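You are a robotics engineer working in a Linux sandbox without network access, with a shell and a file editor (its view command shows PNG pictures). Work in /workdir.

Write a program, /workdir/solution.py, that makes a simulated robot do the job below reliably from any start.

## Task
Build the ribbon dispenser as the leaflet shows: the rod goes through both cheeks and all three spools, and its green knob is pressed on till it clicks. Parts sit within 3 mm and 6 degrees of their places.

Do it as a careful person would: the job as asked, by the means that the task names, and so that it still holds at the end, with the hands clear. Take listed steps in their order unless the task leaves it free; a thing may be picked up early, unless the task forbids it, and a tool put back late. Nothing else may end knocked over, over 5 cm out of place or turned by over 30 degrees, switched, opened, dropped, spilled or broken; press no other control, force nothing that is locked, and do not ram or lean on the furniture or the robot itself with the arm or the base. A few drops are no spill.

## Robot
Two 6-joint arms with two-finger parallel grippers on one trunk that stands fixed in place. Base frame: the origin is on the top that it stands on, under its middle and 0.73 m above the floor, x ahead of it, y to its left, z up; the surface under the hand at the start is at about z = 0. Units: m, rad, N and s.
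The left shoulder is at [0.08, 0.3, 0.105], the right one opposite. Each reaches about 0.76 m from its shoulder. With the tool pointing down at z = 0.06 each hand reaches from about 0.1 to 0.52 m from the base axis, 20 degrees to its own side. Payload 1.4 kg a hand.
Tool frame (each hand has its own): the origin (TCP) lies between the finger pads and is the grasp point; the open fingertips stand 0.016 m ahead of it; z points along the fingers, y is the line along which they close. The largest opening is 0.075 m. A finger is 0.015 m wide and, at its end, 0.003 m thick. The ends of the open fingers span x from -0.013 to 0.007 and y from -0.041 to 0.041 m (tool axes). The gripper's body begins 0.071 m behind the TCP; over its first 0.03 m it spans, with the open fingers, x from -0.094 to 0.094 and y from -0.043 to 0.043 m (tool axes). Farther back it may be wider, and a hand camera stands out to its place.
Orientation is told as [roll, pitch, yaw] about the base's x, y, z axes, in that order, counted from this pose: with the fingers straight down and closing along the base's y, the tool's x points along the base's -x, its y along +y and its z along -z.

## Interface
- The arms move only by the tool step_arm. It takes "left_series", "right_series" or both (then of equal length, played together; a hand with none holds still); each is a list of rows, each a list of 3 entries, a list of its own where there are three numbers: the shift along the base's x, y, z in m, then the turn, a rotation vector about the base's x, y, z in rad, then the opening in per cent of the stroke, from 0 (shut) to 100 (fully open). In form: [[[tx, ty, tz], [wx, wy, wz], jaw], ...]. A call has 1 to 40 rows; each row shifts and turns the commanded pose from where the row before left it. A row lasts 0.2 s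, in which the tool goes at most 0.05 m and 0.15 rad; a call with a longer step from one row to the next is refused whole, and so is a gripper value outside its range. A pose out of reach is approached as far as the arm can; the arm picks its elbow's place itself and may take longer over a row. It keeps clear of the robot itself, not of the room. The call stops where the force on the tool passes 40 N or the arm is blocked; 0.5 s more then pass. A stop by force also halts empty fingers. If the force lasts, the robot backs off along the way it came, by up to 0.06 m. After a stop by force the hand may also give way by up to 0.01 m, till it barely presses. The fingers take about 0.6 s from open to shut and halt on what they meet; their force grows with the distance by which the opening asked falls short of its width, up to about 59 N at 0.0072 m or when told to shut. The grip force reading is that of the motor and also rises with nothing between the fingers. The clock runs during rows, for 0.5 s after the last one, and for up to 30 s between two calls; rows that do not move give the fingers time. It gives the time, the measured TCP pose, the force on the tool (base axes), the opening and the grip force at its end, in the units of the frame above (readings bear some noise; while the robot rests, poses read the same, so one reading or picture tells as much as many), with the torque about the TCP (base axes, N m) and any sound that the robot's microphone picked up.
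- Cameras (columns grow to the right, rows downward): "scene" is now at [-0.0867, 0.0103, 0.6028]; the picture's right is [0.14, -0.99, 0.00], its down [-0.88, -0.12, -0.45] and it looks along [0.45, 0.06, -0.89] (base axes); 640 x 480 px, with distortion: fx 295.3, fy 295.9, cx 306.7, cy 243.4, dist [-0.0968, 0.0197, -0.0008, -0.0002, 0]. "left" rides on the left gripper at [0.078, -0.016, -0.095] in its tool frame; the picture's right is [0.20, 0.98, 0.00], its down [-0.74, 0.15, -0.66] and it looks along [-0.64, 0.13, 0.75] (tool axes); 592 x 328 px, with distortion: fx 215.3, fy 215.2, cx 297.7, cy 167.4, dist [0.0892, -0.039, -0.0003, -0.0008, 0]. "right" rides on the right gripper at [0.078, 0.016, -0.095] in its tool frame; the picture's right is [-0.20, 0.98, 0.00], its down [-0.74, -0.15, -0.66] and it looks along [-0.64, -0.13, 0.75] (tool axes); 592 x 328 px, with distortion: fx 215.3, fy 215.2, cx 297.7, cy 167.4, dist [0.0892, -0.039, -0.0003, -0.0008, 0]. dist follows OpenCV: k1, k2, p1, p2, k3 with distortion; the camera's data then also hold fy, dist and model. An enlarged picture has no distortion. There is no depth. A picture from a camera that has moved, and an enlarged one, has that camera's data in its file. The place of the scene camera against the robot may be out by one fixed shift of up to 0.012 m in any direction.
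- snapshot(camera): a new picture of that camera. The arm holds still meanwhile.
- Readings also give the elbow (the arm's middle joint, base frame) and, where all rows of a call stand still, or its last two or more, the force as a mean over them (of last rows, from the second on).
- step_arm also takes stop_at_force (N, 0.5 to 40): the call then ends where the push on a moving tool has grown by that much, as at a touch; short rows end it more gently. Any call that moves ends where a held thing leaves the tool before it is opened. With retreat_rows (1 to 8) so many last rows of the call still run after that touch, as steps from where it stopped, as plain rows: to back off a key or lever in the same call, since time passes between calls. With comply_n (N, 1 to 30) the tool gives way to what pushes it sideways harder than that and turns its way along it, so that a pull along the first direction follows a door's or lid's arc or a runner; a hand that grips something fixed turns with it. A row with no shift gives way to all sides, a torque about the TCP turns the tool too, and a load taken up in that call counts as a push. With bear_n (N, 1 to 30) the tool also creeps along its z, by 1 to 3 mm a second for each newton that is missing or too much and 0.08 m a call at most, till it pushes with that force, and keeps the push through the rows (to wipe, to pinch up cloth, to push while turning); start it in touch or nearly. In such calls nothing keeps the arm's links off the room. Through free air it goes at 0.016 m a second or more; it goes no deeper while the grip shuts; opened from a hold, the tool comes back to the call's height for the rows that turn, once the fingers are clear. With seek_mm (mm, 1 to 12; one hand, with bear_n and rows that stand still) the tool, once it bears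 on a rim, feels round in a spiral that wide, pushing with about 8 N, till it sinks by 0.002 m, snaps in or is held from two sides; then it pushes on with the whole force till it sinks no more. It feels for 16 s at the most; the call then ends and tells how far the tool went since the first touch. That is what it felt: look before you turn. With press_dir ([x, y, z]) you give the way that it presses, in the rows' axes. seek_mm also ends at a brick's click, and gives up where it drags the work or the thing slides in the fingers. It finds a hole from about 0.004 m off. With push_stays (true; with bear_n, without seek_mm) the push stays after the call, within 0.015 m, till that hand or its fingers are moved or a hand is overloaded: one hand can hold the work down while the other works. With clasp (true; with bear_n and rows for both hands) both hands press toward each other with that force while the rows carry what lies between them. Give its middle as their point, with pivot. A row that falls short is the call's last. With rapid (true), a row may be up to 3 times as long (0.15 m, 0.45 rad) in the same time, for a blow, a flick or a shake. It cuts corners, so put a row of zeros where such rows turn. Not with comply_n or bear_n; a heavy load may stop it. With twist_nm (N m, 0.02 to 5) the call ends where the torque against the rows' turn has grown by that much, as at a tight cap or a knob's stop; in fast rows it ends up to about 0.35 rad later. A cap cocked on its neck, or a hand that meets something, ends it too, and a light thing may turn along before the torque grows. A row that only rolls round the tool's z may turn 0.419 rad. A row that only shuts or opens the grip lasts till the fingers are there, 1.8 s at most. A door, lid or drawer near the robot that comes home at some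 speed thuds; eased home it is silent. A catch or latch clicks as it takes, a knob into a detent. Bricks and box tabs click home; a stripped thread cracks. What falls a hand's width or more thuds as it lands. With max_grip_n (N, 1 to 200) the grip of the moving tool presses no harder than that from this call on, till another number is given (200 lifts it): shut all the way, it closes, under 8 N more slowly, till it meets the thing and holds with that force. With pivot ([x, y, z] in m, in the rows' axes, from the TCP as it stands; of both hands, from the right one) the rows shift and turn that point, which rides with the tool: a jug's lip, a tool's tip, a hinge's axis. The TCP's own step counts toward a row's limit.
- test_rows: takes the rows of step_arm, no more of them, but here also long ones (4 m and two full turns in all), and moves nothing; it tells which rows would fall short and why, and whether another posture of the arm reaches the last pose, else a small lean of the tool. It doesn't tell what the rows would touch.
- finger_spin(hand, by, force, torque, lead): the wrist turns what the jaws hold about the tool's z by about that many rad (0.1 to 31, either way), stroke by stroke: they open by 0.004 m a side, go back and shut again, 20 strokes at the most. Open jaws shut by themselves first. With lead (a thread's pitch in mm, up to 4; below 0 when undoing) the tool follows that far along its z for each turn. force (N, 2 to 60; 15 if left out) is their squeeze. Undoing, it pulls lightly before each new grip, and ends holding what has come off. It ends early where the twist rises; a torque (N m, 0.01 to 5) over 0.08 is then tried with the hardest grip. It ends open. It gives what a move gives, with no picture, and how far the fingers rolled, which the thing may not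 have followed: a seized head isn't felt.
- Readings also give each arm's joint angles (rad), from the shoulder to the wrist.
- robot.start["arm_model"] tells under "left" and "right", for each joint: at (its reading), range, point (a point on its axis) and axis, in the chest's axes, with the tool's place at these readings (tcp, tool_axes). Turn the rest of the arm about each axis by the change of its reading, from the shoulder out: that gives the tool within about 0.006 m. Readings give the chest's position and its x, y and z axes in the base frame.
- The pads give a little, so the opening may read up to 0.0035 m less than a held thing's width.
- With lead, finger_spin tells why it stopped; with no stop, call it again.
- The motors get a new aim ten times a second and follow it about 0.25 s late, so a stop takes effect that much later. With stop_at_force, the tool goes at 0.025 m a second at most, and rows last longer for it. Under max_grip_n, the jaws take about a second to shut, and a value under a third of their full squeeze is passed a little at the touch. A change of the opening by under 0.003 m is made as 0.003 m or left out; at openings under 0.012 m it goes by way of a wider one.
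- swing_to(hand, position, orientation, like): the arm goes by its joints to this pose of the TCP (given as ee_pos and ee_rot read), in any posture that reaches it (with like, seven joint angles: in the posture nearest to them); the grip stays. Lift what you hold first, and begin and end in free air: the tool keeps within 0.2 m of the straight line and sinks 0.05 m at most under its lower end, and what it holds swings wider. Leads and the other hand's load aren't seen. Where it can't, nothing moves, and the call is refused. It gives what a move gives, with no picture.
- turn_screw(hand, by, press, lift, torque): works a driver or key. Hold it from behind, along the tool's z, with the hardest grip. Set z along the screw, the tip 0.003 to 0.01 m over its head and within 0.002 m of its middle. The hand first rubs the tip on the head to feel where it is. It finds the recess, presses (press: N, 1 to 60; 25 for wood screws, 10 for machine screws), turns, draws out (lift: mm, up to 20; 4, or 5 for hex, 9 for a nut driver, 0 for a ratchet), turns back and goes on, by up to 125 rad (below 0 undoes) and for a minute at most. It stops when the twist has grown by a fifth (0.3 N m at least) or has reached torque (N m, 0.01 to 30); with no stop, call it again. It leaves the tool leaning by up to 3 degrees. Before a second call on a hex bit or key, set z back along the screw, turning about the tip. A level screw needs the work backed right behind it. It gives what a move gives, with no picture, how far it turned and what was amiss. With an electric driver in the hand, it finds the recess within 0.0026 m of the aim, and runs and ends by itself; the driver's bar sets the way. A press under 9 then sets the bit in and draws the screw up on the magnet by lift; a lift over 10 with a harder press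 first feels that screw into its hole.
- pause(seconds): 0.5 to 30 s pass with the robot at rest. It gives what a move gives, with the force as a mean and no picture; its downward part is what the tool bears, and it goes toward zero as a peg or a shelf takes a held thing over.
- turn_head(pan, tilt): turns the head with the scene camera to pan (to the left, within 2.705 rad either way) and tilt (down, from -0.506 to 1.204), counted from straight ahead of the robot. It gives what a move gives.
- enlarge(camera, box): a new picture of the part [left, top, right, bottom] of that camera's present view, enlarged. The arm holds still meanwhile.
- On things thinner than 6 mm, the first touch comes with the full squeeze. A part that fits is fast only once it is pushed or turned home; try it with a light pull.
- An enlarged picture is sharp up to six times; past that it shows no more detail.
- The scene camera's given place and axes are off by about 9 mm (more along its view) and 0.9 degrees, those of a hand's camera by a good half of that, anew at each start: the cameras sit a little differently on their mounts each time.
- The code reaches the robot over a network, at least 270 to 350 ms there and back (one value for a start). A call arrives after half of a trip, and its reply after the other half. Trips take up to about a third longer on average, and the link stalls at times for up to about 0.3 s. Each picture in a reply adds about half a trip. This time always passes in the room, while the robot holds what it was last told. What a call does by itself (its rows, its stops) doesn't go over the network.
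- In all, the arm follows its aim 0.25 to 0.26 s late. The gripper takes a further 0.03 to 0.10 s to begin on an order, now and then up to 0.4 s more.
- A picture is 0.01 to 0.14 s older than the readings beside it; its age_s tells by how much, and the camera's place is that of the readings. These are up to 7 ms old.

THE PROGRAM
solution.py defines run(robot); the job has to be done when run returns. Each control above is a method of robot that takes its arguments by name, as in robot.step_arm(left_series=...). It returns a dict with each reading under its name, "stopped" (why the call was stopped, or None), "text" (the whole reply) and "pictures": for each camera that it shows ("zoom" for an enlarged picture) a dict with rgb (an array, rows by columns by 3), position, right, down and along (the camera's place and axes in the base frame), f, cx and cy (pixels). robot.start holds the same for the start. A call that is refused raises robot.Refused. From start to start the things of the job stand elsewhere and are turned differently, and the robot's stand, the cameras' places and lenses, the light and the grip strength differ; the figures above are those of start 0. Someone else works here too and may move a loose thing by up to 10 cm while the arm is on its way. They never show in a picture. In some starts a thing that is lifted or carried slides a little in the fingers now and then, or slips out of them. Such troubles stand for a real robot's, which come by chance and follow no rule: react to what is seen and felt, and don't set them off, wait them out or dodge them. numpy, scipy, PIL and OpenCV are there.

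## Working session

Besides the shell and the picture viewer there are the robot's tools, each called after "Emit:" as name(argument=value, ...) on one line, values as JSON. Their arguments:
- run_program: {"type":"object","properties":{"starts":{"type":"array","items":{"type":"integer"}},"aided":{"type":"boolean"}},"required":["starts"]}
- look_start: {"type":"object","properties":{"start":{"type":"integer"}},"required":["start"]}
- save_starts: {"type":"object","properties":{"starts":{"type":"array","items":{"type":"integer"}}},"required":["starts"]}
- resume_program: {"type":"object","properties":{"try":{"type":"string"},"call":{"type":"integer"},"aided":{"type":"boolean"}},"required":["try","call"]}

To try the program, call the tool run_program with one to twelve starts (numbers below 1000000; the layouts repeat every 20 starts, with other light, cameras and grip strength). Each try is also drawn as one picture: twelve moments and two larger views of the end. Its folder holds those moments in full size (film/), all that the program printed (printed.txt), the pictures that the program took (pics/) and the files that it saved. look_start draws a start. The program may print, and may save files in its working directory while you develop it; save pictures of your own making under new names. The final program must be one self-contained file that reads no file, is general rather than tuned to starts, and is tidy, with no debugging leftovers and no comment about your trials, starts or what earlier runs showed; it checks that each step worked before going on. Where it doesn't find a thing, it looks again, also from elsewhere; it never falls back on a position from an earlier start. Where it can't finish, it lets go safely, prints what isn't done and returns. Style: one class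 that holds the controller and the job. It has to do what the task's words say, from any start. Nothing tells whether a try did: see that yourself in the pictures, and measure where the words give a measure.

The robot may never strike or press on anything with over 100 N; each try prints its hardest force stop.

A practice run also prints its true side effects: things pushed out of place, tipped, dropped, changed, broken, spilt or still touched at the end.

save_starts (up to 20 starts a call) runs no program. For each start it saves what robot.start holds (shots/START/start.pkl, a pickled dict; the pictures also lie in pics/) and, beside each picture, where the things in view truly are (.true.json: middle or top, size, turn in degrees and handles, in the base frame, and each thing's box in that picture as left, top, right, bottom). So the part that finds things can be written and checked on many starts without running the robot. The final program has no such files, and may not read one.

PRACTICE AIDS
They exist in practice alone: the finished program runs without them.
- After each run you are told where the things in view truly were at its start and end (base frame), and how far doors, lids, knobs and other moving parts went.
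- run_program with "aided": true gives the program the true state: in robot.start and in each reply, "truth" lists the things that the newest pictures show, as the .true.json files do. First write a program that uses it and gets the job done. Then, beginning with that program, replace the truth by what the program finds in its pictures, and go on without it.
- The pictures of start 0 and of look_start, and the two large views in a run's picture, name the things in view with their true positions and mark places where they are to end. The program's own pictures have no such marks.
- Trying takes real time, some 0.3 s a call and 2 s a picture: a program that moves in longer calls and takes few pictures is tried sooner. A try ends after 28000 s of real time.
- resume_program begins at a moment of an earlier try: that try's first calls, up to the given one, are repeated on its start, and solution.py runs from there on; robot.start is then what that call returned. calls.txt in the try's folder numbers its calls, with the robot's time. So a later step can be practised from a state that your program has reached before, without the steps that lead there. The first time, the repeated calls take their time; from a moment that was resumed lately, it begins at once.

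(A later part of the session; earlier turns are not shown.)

View /workdir/my/a.png

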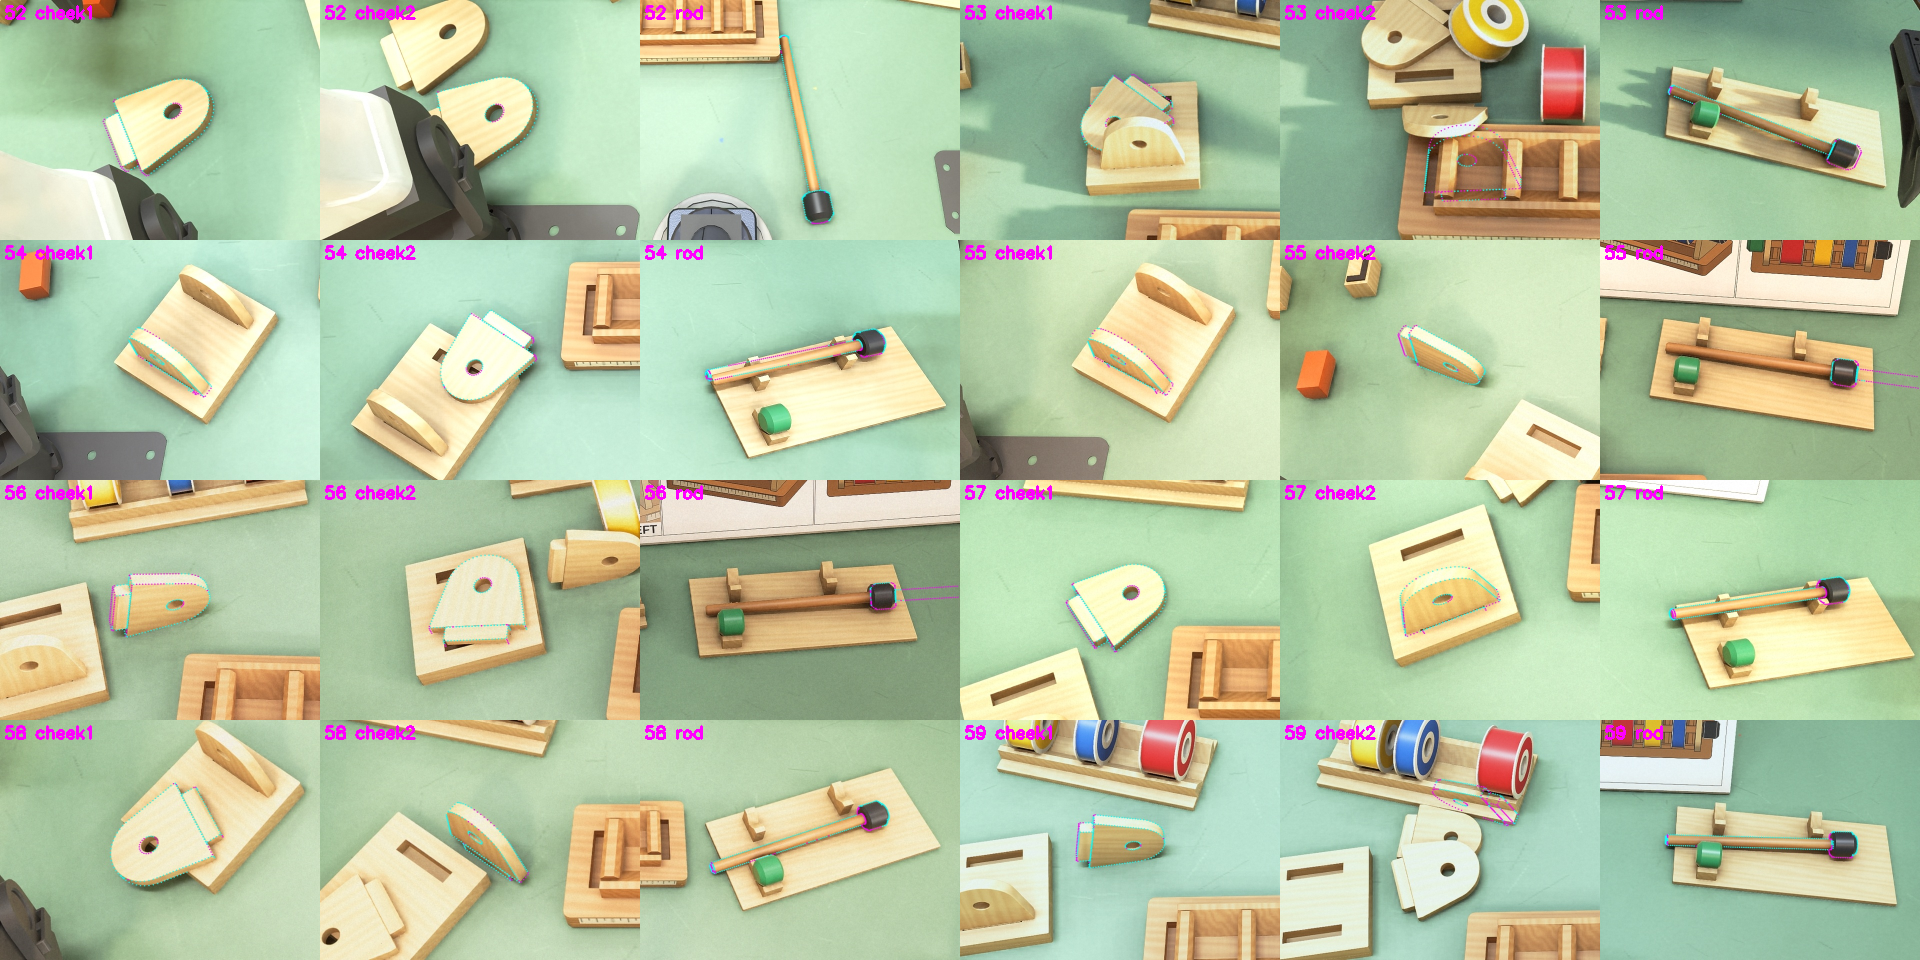

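```bash
cd /workdir && wc -l src/*.py dev/*.py && cat src/a_geometry.py src/b_shapes.py
```

```text
   129 src/a_geometry.py
   107 src/b_shapes.py
   320 src/c_vision.py
   115 src/d_find.py
    83 src/e_arms.py
   125 src/f_plan.py
   637 src/g_control.py
    16 dev/bench.py
    19 dev/bench_make.py
     8 dev/build.py
    10 dev/bv.py
    48 dev/ctl.py
     9 dev/ed.py
   164 dev/hooks.py
    47 dev/kin.py
    18 dev/lib.py
    16 dev/mont.py
    68 dev/pfit.py
     7 dev/picmap.py
    47 dev/pmodels.py
    23 dev/r_a.py
     5 dev/r_b.py
    29 dev/r_c.py
     7 dev/r_survey.py
    15 dev/t1.py
    18 dev/t10.py
     7 dev/t11.py
     5 dev/t12.py
    11 dev/t13.py
    21 dev/t14.py
    12 dev/t2.py
    12 dev/t20.py
    12 dev/t21.py
    19 dev/t22.py
    32 dev/t23.py
    24 dev/t3.py
    25 dev/t4.py
    39 dev/t5.py
    16 dev/t6.py
    15 dev/t7.py
    11 dev/t8.py
    16 dev/t9.py
    12 dev/v.py
  2379 total
from types import SimpleNamespace

import cv2
import numpy as np
from scipy.spatial import ConvexHull
from scipy.spatial.transform import Rotation

MM = 1e-3
DEG = np.pi / 180
X, Y, Z = np.eye(3)
DOWN = np.diag([-1.0, 1.0, -1.0])


# ---------------------------------------------------------------- poses

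def rot(vector):
    return Rotation.from_rotvec(vector).as_matrix()


def rotvec(matrix):
    return Rotation.from_matrix(matrix).as_rotvec()


def frame(position=(0, 0, 0), axes=None):
    pose = np.eye(4)
    pose[:3, 3] = position
    if axes is not None:
        pose[:3, :3] = axes
    return pose


def inverse(pose):
    return frame(-pose[:3, :3].T @ pose[:3, 3], pose[:3, :3].T)


def apply(pose, points):
    return np.asarray(points, float) @ pose[:3, :3].T + pose[:3, 3]


def nudge(pose, twist):
    """Shifts a pose and turns it about its own origin, both in the world's axes."""
    return frame(pose[:3, 3] + twist[:3], rot(twist[3:]) @ pose[:3, :3])


def twist_to(pose, goal):
    return np.r_[goal[:3, 3] - pose[:3, 3], rotvec(goal[:3, :3] @ pose[:3, :3].T)]


def unit(vector):
    return vector / np.maximum(np.linalg.norm(vector, axis=-1, keepdims=True), 1e-12)


def wrap(angle, period=2 * np.pi):
    return (angle + period / 2) % period - period / 2


def heading(vector):
    return np.arctan2(vector[1], vector[0])


def grid(*ranges):
    return np.stack(np.meshgrid(*ranges, indexing="ij"), -1).reshape(-1, len(ranges))


def turn_between(a, b):
    """The smallest turn that takes direction a to direction b."""
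    axis = np.cross(a, b)
    return rot(unit(axis) * np.arctan2(np.linalg.norm(axis), a @ b))


# ---------------------------------------------------------------- shapes
# A shape is a few convex solids and points along the edges that a camera may see. Sizes are in mm.

def edge_points(a, b, spacing=2.0):
    count = max(1, int(round(np.linalg.norm(b - a) / spacing)))
    share = (np.arange(count) + 0.5) / count
    return np.c_[(a + share[:, None] * (b - a)) * MM, np.tile(unit(b - a), (count, 1))]


def solid(corners, colour, outlined=True):
    """A convex solid. Its gentle edges keep both face normals, since they show only in outline."""
    hull = ConvexHull(np.array(corners, float))
    edges = [np.zeros((0, 12))]
    for face, others in enumerate(hull.neighbors if outlined else []):
        for k, other in enumerate(others):
            near, far = hull.equations[[face, other], :3]
            if other < face or near @ far > 0.99999:
                continue
            points = edge_points(*hull.points[np.delete(hull.simplices[face], k)])
            normals = np.r_[near, far] if near @ far > np.cos(20 * DEG) else np.zeros(6)
            edges.append(np.c_[points, np.tile(normals, (len(points), 1))])
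    planes = np.unique(np.round(hull.equations, 4), axis=0) * [1, 1, 1, MM]
    corners = hull.points[hull.vertices] * MM
    middle = (corners.min(0) + corners.max(0)) / 2
    body = SimpleNamespace(planes=planes, colour=colour, corners=corners, middle=middle,
                           radius=np.linalg.norm(corners - middle, axis=1).max())
    return SimpleNamespace(solids=[body], edges=np.vstack(edges))


def drawn(points):
    """A closed line on a surface, such as the rim of a hole."""
    points = np.array(points, float)
    edges = np.vstack([edge_points(a, b) for a, b in zip(points, np.roll(points, -1, 0))])
    return SimpleNamespace(solids=[], edges=np.c_[edges, np.zeros((len(edges), 6))])


def union(*shapes):
    return SimpleNamespace(solids=[s for shape in shapes for s in shape.solids],
                           edges=np.vstack([shape.edges for shape in shapes]))


def prism(outline, axis, low, high, colour, outlined=True):
    return solid([np.insert(np.array(p, float), axis, w) for p in outline for w in (low, high)], colour, outlined)


def rectangle(half_x, half_y, x=0.0, y=0.0):
    return [(x + a * half_x, y + b * half_y) for a, b in ((1, 1), (-1, 1), (-1, -1), (1, -1))]


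def ring(x, radius, sides=40):
    return [(x, radius * np.cos(a), radius * np.sin(a)) for a in np.arange(sides) * 2 * np.pi / sides]


def lathe(profile, colour):
    return solid([p for x, radius in profile for p in ring(x, radius)], colour)


def mirrored(outline):
    return list(outline) + [(-a, b) for a, b in outline]


# Every part has its x axis along the rod, pointing from the knob's end to the black head's end.

PLATE = 18.0
HOLE = 30.6
TAB = 10.0
AXIS = (PLATE + HOLE) * MM
ROD_HEIGHT = AXIS - 0.8 * MM
SLOT = 66.0 * MM
ROD = 163.0 * MM     # from the middle of the head to the tip
SPOOLS = {"red": (30, -34), "yellow": (24, 6), "blue": (18, 40)}     # width and middle of the bay
CHEEKS = ("cheek 1", "cheek 2")
BOARDS = {"base": (85, 40), "rod rest": (100, 45), "rack": (42, 40), "spool rest": (85, 35)}


def trough(half_length, floor, bottom, outside):
    outline = [(floor, bottom), (outside, bottom), (outside, bottom + 14), (floor + 13.8, bottom + 14)]
    return [prism([(side * y, z) for y, z in outline], 0, -half_length, half_length, "wood") for side in (1, -1)]


def slots(x, z):
    return [drawn([(*p, z) for p in rectangle(4.25, 20.3, side * x)]) for side in (1, -1)]


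def base_shape():
    outline = [(a * (80 + 5 * np.cos(t)), b * (35 + 5 * np.sin(t)))
               for a in (1, -1) for b in (1, -1) for t in np.linspace(0, np.pi / 2, 7)]
    section = mirrored([(6.05, PLATE), (6.05, PLATE + 12.8), (3.05, PLATE + 16.85)])
    dividers = [prism([(x + dx, z) for dx, z in section], 1, -20, 20, "wood") for x in (-55.5, -12.5, 24.5, 55.5)]
    return union(prism(outline, 2, PLATE - 15.7, PLATE, "wood"), *trough(61.5, 8.35, PLATE, 27.05), *dividers,
                 *slots(66.05, PLATE))


def cheek_shape():
    arc = [(23.6 * np.cos(t), 23.6 * np.sin(t)) for t in np.linspace(11.8, 168.2, 25) * DEG]
    tab = mirrored([(20, -HOLE), (20, -HOLE - TAB)])
    return union(prism(arc + mirrored([(30.5, -HOLE)]), 0, -4, 4, "wood"), prism(tab, 0, -4, 4, "wood"),
                 drawn(ring(4, 5.8, 24)), drawn(ring(-4, 5.8, 24)))


def spool_shape(colour):
    half = SPOOLS[colour][0] / 2
    parts = [lathe([(1.3 - half, 25), (half - 1.3, 25)], colour)]
    for side in (1, -1):
        for radius, proud, paint in ((27, 0, "white"), (22.8, 0.02, colour), (13, 0.04, "white")):
            parts.append(lathe([(side * (half - 1.3), radius), (side * (half + proud), radius)], paint))
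        parts.append(drawn(ring(side * half, 8, 24)))
    return union(*parts)


def rod_shape():
    return union(lathe([(-163, 3.5), (-161.5, 5), (-11, 5)], "wood"),
                 lathe([(-11, 10), (-9, 12), (7, 12), (11, 8)], "black"))


def knob_shape():
    return union(lathe([(11, 10), (9, 12), (-7, 12), (-11, 8)], "green"), drawn(ring(11, 6.1, 24)))


def rod_rest_shape():
    blocks = [prism([(y + side * a, z) for a, z in section], 0, x - half, x + half, "wood", False)
              for x, y, half, section in ((-62, 26, 5, ((0, 4.5), (0, 16), (8, 24), (13, 24), (13, 4.5))),
                                          (34, 26, 5, ((0, 4.5), (0, 16), (8, 24), (13, 24), (13, 4.5))),
                                          (-70, -24, 9, ((0, 4.5), (10, 15), (15, 15), (15, 4.5))))
              for side in (1, -1)]
    return union(prism(rectangle(100, 45), 2, 0, 4.5, "wood"), *blocks)


def hand_shape(gap, camera):
    """Fingers, palm, wrist and camera in the tool's frame; only the fingertips' outline is for fitting."""
    sections = ((16, -2.9, 7.7, 2.0), (10, -8.8, 8.7, 2.9), (-5, -20.8, 8.4, 5.2), (-28, -36.2, 9.5, 12.3),
                (-58, -60, 10, 24.4))
    cube = apply(camera, [(x * MM, y * MM, z * MM) for x, y in rectangle(13, 13) for z in (-26, -1)]) / MM
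    stalk = [end + [0, y, z] for y, z in rectangle(6, 6) for end in (cube.mean(0), np.array([-44, 0, -120]))]
    parts = [prism(rectangle(47, max(gap / 2 / MM + 25, 43), -37), 2, -85, -58, "black", False),
             prism(rectangle(30, 30, -44), 2, -200, -85, "black", False),
             solid(cube, "black", False), solid(stalk, "black", False)]
    for side in (1, -1):
        for pair in zip(sections, sections[1:]):
            piece = solid([(x, side * (gap / 2 / MM + y), z)
                           for z, low, high, thick in pair for x in (low, high) for y in (0, thick)], "black")
            lengthwise = (np.abs(piece.edges[:, 5]) > 0.1) | (piece.edges[:, 2] > 15.9 * MM)
            piece.edges = piece.edges[lengthwise & (piece.edges[:, 2] > -28 * MM)]
            parts.append(piece)
    return union(*parts)


def stand_shape(shoulders):
    """The plates under the two arms, of which only the inner ends are for fitting, and the pole of the head."""
    outline = mirrored([(36, 94), (30, 100), (36, -94), (30, -100)])
    plates = union(*[prism(point[:2] / MM + outline, 2, 0, 2, "grey") for point in shoulders])
    plates.edges = plates.edges[np.abs(plates.edges[:, 1]) < abs(shoulders[0][1]) - 0.07]
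    foot = [(y, z) for _, y, z in ring(0, 53, 16)]
    pole = [(x, y, z) for back, z in ((0, 45), (-80, 450)) for x, y in rectangle(20, 20, back)]
    return union(plates, prism(foot, 2, 0, 12, "other", False), prism(rectangle(36, 36), 2, 0, 45, "other", False),
                 solid(pole, "other", False),
                 *[prism(rectangle(40, 40, *point[:2] / MM), 2, 2, 150, "other", False) for point in shoulders])


def all_shapes():
    shapes = {"base": base_shape(), "rod": rod_shape(), "knob": knob_shape(), "rod rest": rod_rest_shape(),
              "rack": union(prism(rectangle(42, 40), 2, 0, 15, "wood"), *slots(26, 15)),
              "spool rest": union(prism(rectangle(85, 35), 2, 0, 4, "wood"), *trough(85, 6.4, 4, 25))}
    shapes.update({name: cheek_shape() for name in CHEEKS})
    shapes.update({name: spool_shape(name) for name in SPOOLS})
    return shapes
```

```bash
cd /workdir && cat src/c_vision.py
```

```text
# ---------------------------------------------------------------- pictures

COLOURS = ["other", "wood", "white", "grey", "black", "red", "yellow", "blue", "green", "table"]


def ramp(value, none, full):
    return np.clip((value - none) / (full - none), 0, 1)


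def log_colour(rgb):
    """Log brightness, redness and blueness."""
    level = np.log(rgb.astype(np.float32) + 8)
    return np.stack([level[..., 1], level[..., 0] - level[..., 1], level[..., 2] - level[..., 1]], -1)


def table_colour(rgb, before=None):
    """The green table's colour in this picture; all other colours are judged against it."""
    tone = log_colour(cv2.resize(rgb, None, fx=0.25, fy=0.25, interpolation=cv2.INTER_AREA)).reshape(-1, 3)
    if before is None:
        table = (tone[:, 1] < -0.05) & (tone[:, 2] < -0.03) & (tone[:, 0] > 4.2)
    else:
        table = (np.abs(tone[:, 1:] - before[1:]).max(1) < 0.09) & (tone[:, 0] > 4.0)
    if table.mean() < 0.06:
        return np.array([5.1, -0.17, -0.2]) if before is None else before
    return np.median(tone[table], 0)


def likeness(tone, rgb):
    """How well each pixel fits each of COLOURS, from 0 to 1."""
    light, red, blue = tone[..., 0], tone[..., 1], tone[..., 2]
    glare = ramp(rgb[..., 0], 246, 252)
    grey = ramp(red, -0.08, 0.02) * ramp(red, 0.45, 0.33) * ramp(blue, -0.15, -0.03) * ramp(blue, 0.5, 0.35)
    black = grey * ramp(light, -0.35, -0.65)
    wood = ramp(red, 0.06, 0.2) * ramp(red, 1.1, 0.85) * np.maximum(ramp(blue, 0.12, 0.0), ramp(light, 0.1, 0.3))
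    return np.stack([
        1 - 0.8 * np.maximum(black, 0.7 * wood),
        np.maximum(wood, glare),
        ramp(red, 0.0, 0.08) * ramp(red, 0.6, 0.4) * ramp(blue, -0.2, -0.08) * ramp(light, -1.1, -0.7),
        grey * ramp(light, 0.1, -0.1) * ramp(light, -1.2, -0.9),
        black,
        ramp(red, 0.55, 0.8) * ramp(blue, -0.3, -0.1),
        ramp(red, 0.0, 0.12) * ramp(red, 0.8, 0.6) * ramp(blue, -0.2, -0.45),
        ramp(blue, 0.22, 0.42) * ramp(red, 0.35, 0.2),
        ramp(red, -0.1, -0.25) * ramp(blue, 0.25, 0.1),
        ramp(np.abs(red), 0.16, 0.08) * ramp(np.abs(blue), 0.22, 0.12) * ramp(light, -1.2, -0.8)], -1)


def camera_pose(picture):
    axes = np.array([picture["right"], picture["down"], picture["along"]]).T
    return frame(picture["position"], Rotation.from_matrix(axes).as_matrix())


def lens_matrix(picture):
    return np.array([[picture["f"], 0, picture["cx"]], [0, picture.get("fy", picture["f"]), picture["cy"]], [0, 0, 1]])


def make_view(picture, camera):
    """A picture without lens distortion, ready for measuring; camera is the body that took it."""
    rgb, lens = np.ascontiguousarray(picture["rgb"]), lens_matrix(picture)
    if picture.get("dist") is not None:
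        rgb = cv2.undistort(rgb, lens, np.array(picture["dist"], float))
    return SimpleNamespace(rgb=rgb, smooth=cv2.GaussianBlur(rgb.astype(np.float32), (0, 0), 0.6), layers={},
                           table=table_colour(rgb, camera.table), camera=camera, size=np.array(rgb.shape[1::-1]),
                           focal=np.diag(lens)[:2].copy(), centre=lens[:2, 2])


def layer(view, blur):
    """Tone (3 channels) and colour likeness of the smoothed picture."""
    if blur not in view.layers:
        smooth = cv2.GaussianBlur(view.rgb.astype(np.float32), (0, 0), blur)
        tone = (log_colour(smooth) - view.table).astype(np.float32)
        view.layers[blur] = tone, likeness(tone, smooth).astype(np.float32)
    return view.layers[blur]


def project(view, points):
    local = apply(inverse(where(view.camera)), points)
    return local[..., :2] / np.maximum(local[..., 2:], 1e-3) * view.focal + view.centre


def rays(view, pixels):
    flat = (np.asarray(pixels, float) - view.centre) / view.focal
    return unit(np.concatenate([flat, np.ones(flat.shape[:-1] + (1,))], -1)) @ where(view.camera)[:3, :3].T


def zoom_box(camera, points, margin):
    """The part of a camera's picture that holds these points with a margin round them."""
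    size = np.array(camera.picture["rgb"].shape[1::-1])
    local = apply(inverse(where(camera)), points)
    local = np.vstack([local + margin * np.array([a, a, 0]) for a in (1, -1)])
    flat = np.clip(local[:, :2] / np.maximum(local[:, 2:], 0.02), -1.4, 1.4)
    pixels = cv2.projectPoints(np.c_[flat, np.ones(len(flat))], np.zeros(3), np.zeros(3), lens_matrix(camera.picture),
                               np.array(camera.picture["dist"], float))[0].reshape(-1, 2).clip(0, size)
    half = size * np.clip((np.ptp(pixels, axis=0) / size).max(), 1 / 6, 1) / 2
    middle = np.clip((pixels.min(0) + pixels.max(0)) / 2, half, size - half)
    return np.rint(np.r_[middle - half, middle + half]).astype(int).tolist()


# ---------------------------------------------------------------- fitting shapes to pictures
# A body (part, hand or camera) rides on a parent or stands in the world. Its slack says how far it may be from
# where it is expected, along and about its own axes.

def slack(shift, turn):
    return np.r_[np.broadcast_to(shift, 3) * MM, np.broadcast_to(turn, 3) * DEG] + 1e-7


def attach(thing, parent, pose, play):
    thing.parent, thing.slack = parent, play
    thing.local = thing.expected = pose if parent is None else inverse(where(parent)) @ pose
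    return thing


def body(name, shape, parent, pose, play):
    return attach(SimpleNamespace(name=name, shape=shape, seen=0.0, count=0), parent, pose, play)


def where(thing):
    return thing.local if thing.parent is None else where(thing.parent) @ thing.local


def lineage(thing):
    return [] if thing is None else [thing] + lineage(thing.parent)


def rides_on(thing, carrier):
    return any(link is carrier for link in lineage(thing))


def corners(thing):
    return apply(where(thing), np.vstack([part.corners for part in thing.shape.solids]))


def cast(eye, directions, scene, inset=0.0):
    """Distance to the first solid along each ray, that solid's colour, and how far its face there looks up."""
    distance, upward = np.full(len(directions), np.inf), np.ones(len(directions))
    colour = np.zeros(len(directions), int)
    for thing in scene:
        pose, solids = where(thing), thing.shape.solids
        origin, local = apply(inverse(pose), eye), directions @ pose[:3, :3]
        middles = np.array([part.middle for part in solids]) - origin
        passes = (middles @ local.T) ** 2 > ((middles ** 2).sum(1) - [part.radius ** 2 for part in solids])[:, None]
        for k in np.flatnonzero(passes.any(1)):
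            near, planes = np.flatnonzero(passes[k]), solids[k].planes
            rate = local[near] @ planes[:, :3].T + 1e-12
            reach = -(planes[:, :3] @ origin + planes[:, 3] + inset) / rate
            face = np.where(rate < 0, reach, -np.inf).argmax(1)
            enter = reach[np.arange(len(near)), face]
            hit = (enter < np.where(rate >= 0, reach, np.inf).min(1)) & (enter > 0) & (enter < distance[near])
            distance[near[hit]] = enter[hit]
            colour[near[hit]] = COLOURS.index(solids[k].colour)
            upward[near[hit]] = planes[face[hit], :3] @ pose[2, :3]
    return distance, colour, upward


def visible_edges(view, things, scene, margin, most=600, least=1.0):
    """The edge points of things that show in a view, with the colours and shades due on their two sides."""
    camera, found = where(view.camera), []
    eye = camera[:3, 3]
    for owner, thing in enumerate(things):
        pose, edges = where(thing), thing.shape.edges
        sight = edges[:, :3] - apply(inverse(pose), eye)
        edges = edges[(sight * edges[:, 6:9]).sum(1) * (sight * edges[:, 9:]).sum(1) <= 0]
        points = apply(pose, edges[:, :3])
        pixels = project(view, points)
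        along = project(view, apply(pose, edges[:, :3] + MM * edges[:, 3:6])) - pixels
        depth = (points - eye) @ camera[:3, 2]
        keep = ((pixels > 3) & (pixels < view.size - 4)).all(1) & (depth > 0.02)
        keep = np.flatnonzero(keep & (np.linalg.norm(along, axis=1) * depth > 0.25 * MM * view.focal[0]))
        keep = keep[np.linspace(0, len(keep) - 1, min(most, len(keep))).astype(int)]
        found.append((points[keep], pixels[keep], unit(along[keep])[:, ::-1] * [1, -1], np.full(len(keep), owner)))
    found = [np.concatenate(column) for column in zip(*found)]
    clear = cast(eye, unit(found[0] - eye), scene, 0.12 * MM)[0] > np.linalg.norm(found[0] - eye, axis=1)
    points, pixels, normal, owner = (column[clear] for column in found)
    across = normal * margin * (least + (1 - least) * (0.618 * np.arange(len(points)) % 1))[:, None]
    beside = rays(view, np.vstack([pixels - across, pixels + across]))
    _, sides, upward = (values.reshape(2, -1) for values in cast(eye, beside, scene))
    shows = (sides != COLOURS.index("black")).any(0)
    return SimpleNamespace(points=points[shows], pixels=pixels[shows], normal=normal[shows], owner=owner[shows],
                           across=across[shows], sides=sides.T[shows], shading=(upward[1] - upward[0])[shows])


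def weighted(edges):
    """Lets edges of a rare direction count for more."""
    edges.weight = ((edges.normal @ edges.normal.T) ** 16).sum(1) ** -0.6
    return edges


def contrast(step):
    return np.sqrt(step[..., 0] ** 2 + 6 * step[..., 1] ** 2 + 3 * step[..., 2] ** 2)


def edge_score(view, pixels, edges, blur):
    """How well the colours and shades on both sides of the edges agree with the picture, for rows of places."""
    tone, like = layer(view, blur)
    lights, colours, inside = [], 0.0, True
    for sign, own, other in ((-1, *edges.sides.T), (1, *edges.sides.T[::-1])):
        spot = np.rint(pixels + sign * edges.across).astype(np.int32)
        inside = inside & ((spot >= 0) & (spot < view.size)).all(-1)
        index = (spot[..., 1] * view.size[0] + spot[..., 0]) * inside
        lights.append(np.take(tone, 3 * index))
        colours = colours + (np.take(like, index * len(COLOURS) + own) - np.take(like, index * len(COLOURS) + other))
    step = np.clip((lights[1] - lights[0]) / 0.3, -1, 1)
    shades = 0.5 * step * np.clip(edges.shading / 0.3, -1, 1) + 0.3 * np.abs(step)
    score = np.where(edges.sides[:, 0] == edges.sides[:, 1], shades, colours) * inside
    return score @ edges.weight / (edges.weight.sum() + 4)


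def search(views, things, scene, mover, spread, gaps=(12, 7, 4), seed=0):
    """Moves one body, with all that rides on it, to where the things' edges fit the views best."""
    random, start, pose = np.random.default_rng(seed), mover.local, where(mover)
    riding, size = rides_on(views[0].camera, mover), 40 + 35 * int((spread > 1e-4).sum())
    twists = random.normal(size=(size, 6)) * spread * np.linspace(0, 1.5, size)[:, None] ** 0.5
    for gap in gaps:
        before, after = (pose, where(mover)) if riding else (where(mover), pose)
        outlines = [weighted(visible_edges(view, things, scene, gap, 130 + 500 // len(things), 0.25)) for view in views]
        score, trial = np.full(size, -np.inf), twists
        for _ in range(8):
            shifts, turns = trial[:, None, :3], rot(trial[:, 3:])
            new = -0.002 * np.square(trial / spread).sum(1)
            for view, edges in zip(views, outlines):
                points = apply(inverse(before), edges.points)
                moved = (points - shifts) @ turns if riding else points @ turns.transpose(0, 2, 1) + shifts
                new += edge_score(view, project(view, apply(after, moved)), edges, 1 + gap / 16)
            twists, score = np.where((new > score)[:, None], trial, twists), np.maximum(new, score)
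            leaders = twists[np.argsort(-score)[random.integers(size // 6, size=size)]]
            trial = twists + random.uniform(0.2, 0.9, (size, 1)) * (leaders - twists) + \
                random.uniform(0.05, 0.7, (size, 1)) * (random.permutation(twists) - random.permutation(twists))
        best = twists[score.argmax()]
        mover.local = start @ frame(best[:3], rot(best[3:]))


def sample(image, spots):
    spots = spots.astype(np.float32)
    return cv2.remap(image, spots[..., 0], spots[..., 1], cv2.INTER_LINEAR, borderMode=cv2.BORDER_REPLICATE)


def find_edges(view, edges, reach):
    """Looks across each edge point for the real edge: its offset in pixels and how clear it is."""
    if not len(edges.points):
        return np.zeros((2, 0))
    steps = np.arange(-reach - 3, reach + 3.1, 0.5)
    line = edges.pixels[:, None] + steps[:, None] * edges.normal[:, None]
    along = edges.normal[:, None, ::-1] * [1, -1]
    rgb = sum(sample(view.smooth, line + shift * along) for shift in (-3, -1.5, 0, 1.5, 3)) / 5
    tone = log_colour(rgb) - view.table
    like, rows = likeness(tone, rgb), np.arange(len(rgb))
    fit = like[rows, :-12, edges.sides[:, 0]] * like[rows, 12:, edges.sides[:, 1]]
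    level = (rgb[:, 2:-10] + rgb[:, 10:-2]) / 2 + 8
    slope = (rgb[:, 8:-4] - rgb[:, 4:-8]) / level
    slope = np.stack([slope[..., 1], slope[..., 0] - slope[..., 1], slope[..., 2] - slope[..., 1]], -1)
    same = (edges.sides[:, 0] == edges.sides[:, 1])[:, None]
    strength = contrast(slope)
    clear = fit * ramp(strength, np.where(same, 0.025, 0.06), np.where(same, 0.14, 0.35))
    middle = strength[:, 1:-1]
    peak = (middle >= strength[:, :-2]) & (middle > strength[:, 2:])
    offsets = steps[7:-7]
    merit = peak * clear[:, 1:-1] * middle ** 0.5 * np.exp(-0.5 * (offsets / (0.6 * reach)) ** 2)
    k = merit.argmax(1)
    low, top, high = strength[rows, k], strength[rows, k + 1], strength[rows, k + 2]
    fraction = np.clip((high - low) / np.maximum(2 * (2 * top - low - high), 1e-6), -0.5, 0.5)
    return offsets[k] + 0.5 * fraction, (peak * clear[:, 1:-1])[rows, k]


def refine(views, things, scene, reaches=(6, 4, 2.5), free=None):
    """Fits the free bodies (else the things, cameras and their carriers) to the views; notes how much was seen."""
    free = free or [link for end in things + [view.camera for view in views] for link in lineage(end)]
    bodies = {b.name: b for b in free}
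    slot = {name: slice(6 * i, 6 * i + 6) for i, name in enumerate(bodies)}
    spread = np.concatenate([b.slack for b in bodies.values()])
    for reach in reaches:
        measures = []
        for index, view in enumerate(views):
            eye, axes = where(view.camera)[:3, 3], where(view.camera)[:3, :3]
            edges = visible_edges(view, things, scene, 3)
            local = (edges.points - eye) @ axes
            pull = edges.normal * view.focal / local[:, 2:]
            pull = np.c_[pull, -(pull * local[:, :2]).sum(1) / local[:, 2]] @ axes.T
            row = np.zeros((len(local), len(spread)))
            for name, b in bodies.items():
                sign = np.array([float(rides_on(thing, b)) - rides_on(view.camera, b) for thing in things])
                own = sign[edges.owner, None] * pull @ where(b)[:3, :3]
                row[:, slot[name]] = np.c_[own, np.cross(apply(inverse(where(b)), edges.points), own)]
            measures.append((row * spread, *find_edges(view, edges, reach), edges.owner, np.full(len(row), index)))
        rows, offsets, weights, owners, sources = (np.concatenate(column) for column in zip(*measures))
        drift = np.concatenate([twist_to(frame(), inverse(b.expected) @ b.local) for b in bodies.values()]) / spread
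        step = np.zeros(len(spread))
        for scale in np.linspace(reach / 2, max(0.7, reach / 5), 6):
            weight = 0.3 * weights / (1 + ((offsets - rows @ step) / scale) ** 2) ** 2
            firmness = rows.T @ (rows * weight[:, None]) + np.eye(len(spread))
            step = np.linalg.solve(firmness, rows.T @ (weight * offsets) - drift)
        for name, b in bodies.items():
            twist = (step * spread)[slot[name]]
            b.local = b.local @ frame(twist[:3], rot(twist[3:]))
    found = ramp(weights, 0.05, 0.4) * (np.abs(offsets - rows @ step) < 1.3)
    for owner, thing in enumerate(things):
        parts = [found[(owners == owner) & (sources == index)] for index in range(len(views))]
        thing.count = found[owners == owner].sum()
        thing.seen = thing.count / max((owners == owner).sum(), 10)
        thing.seen_by = {view.camera.name: (part.sum(), len(part)) for view, part in zip(views, parts)}


def lock_on(views, things, scene, mover, spreads):
    """Fits one body to the views from where it is, and after searches till two fits agree; keeps the best fit."""
    free = [mover] + [thing for thing in things if thing.parent is not None and thing is not mover]
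    start, fits = [b.local for b in free], []
    for seed, spread in enumerate([None, *spreads]):
        for b, place in zip(free, start):
            b.local = place
        if spread is not None:
            search(views, things, scene, mover, spread, seed=seed)
        refine(views, things, scene, free=free)
        fits.append((sum(thing.count for thing in things), max(thing.seen for thing in things), [b.local for b in free]))
        fits.sort(key=lambda fit: -fit[0])
        if seed and fits[0][1] > 0.7 and (seed > 1 or fits[1][0] > 0.95 * fits[0][0]):
            break
    note("   lock", mover.name, [int(fit[0]) for fit in fits])
    for b, place in zip(free, fits[0][2]):
        b.local = place
```

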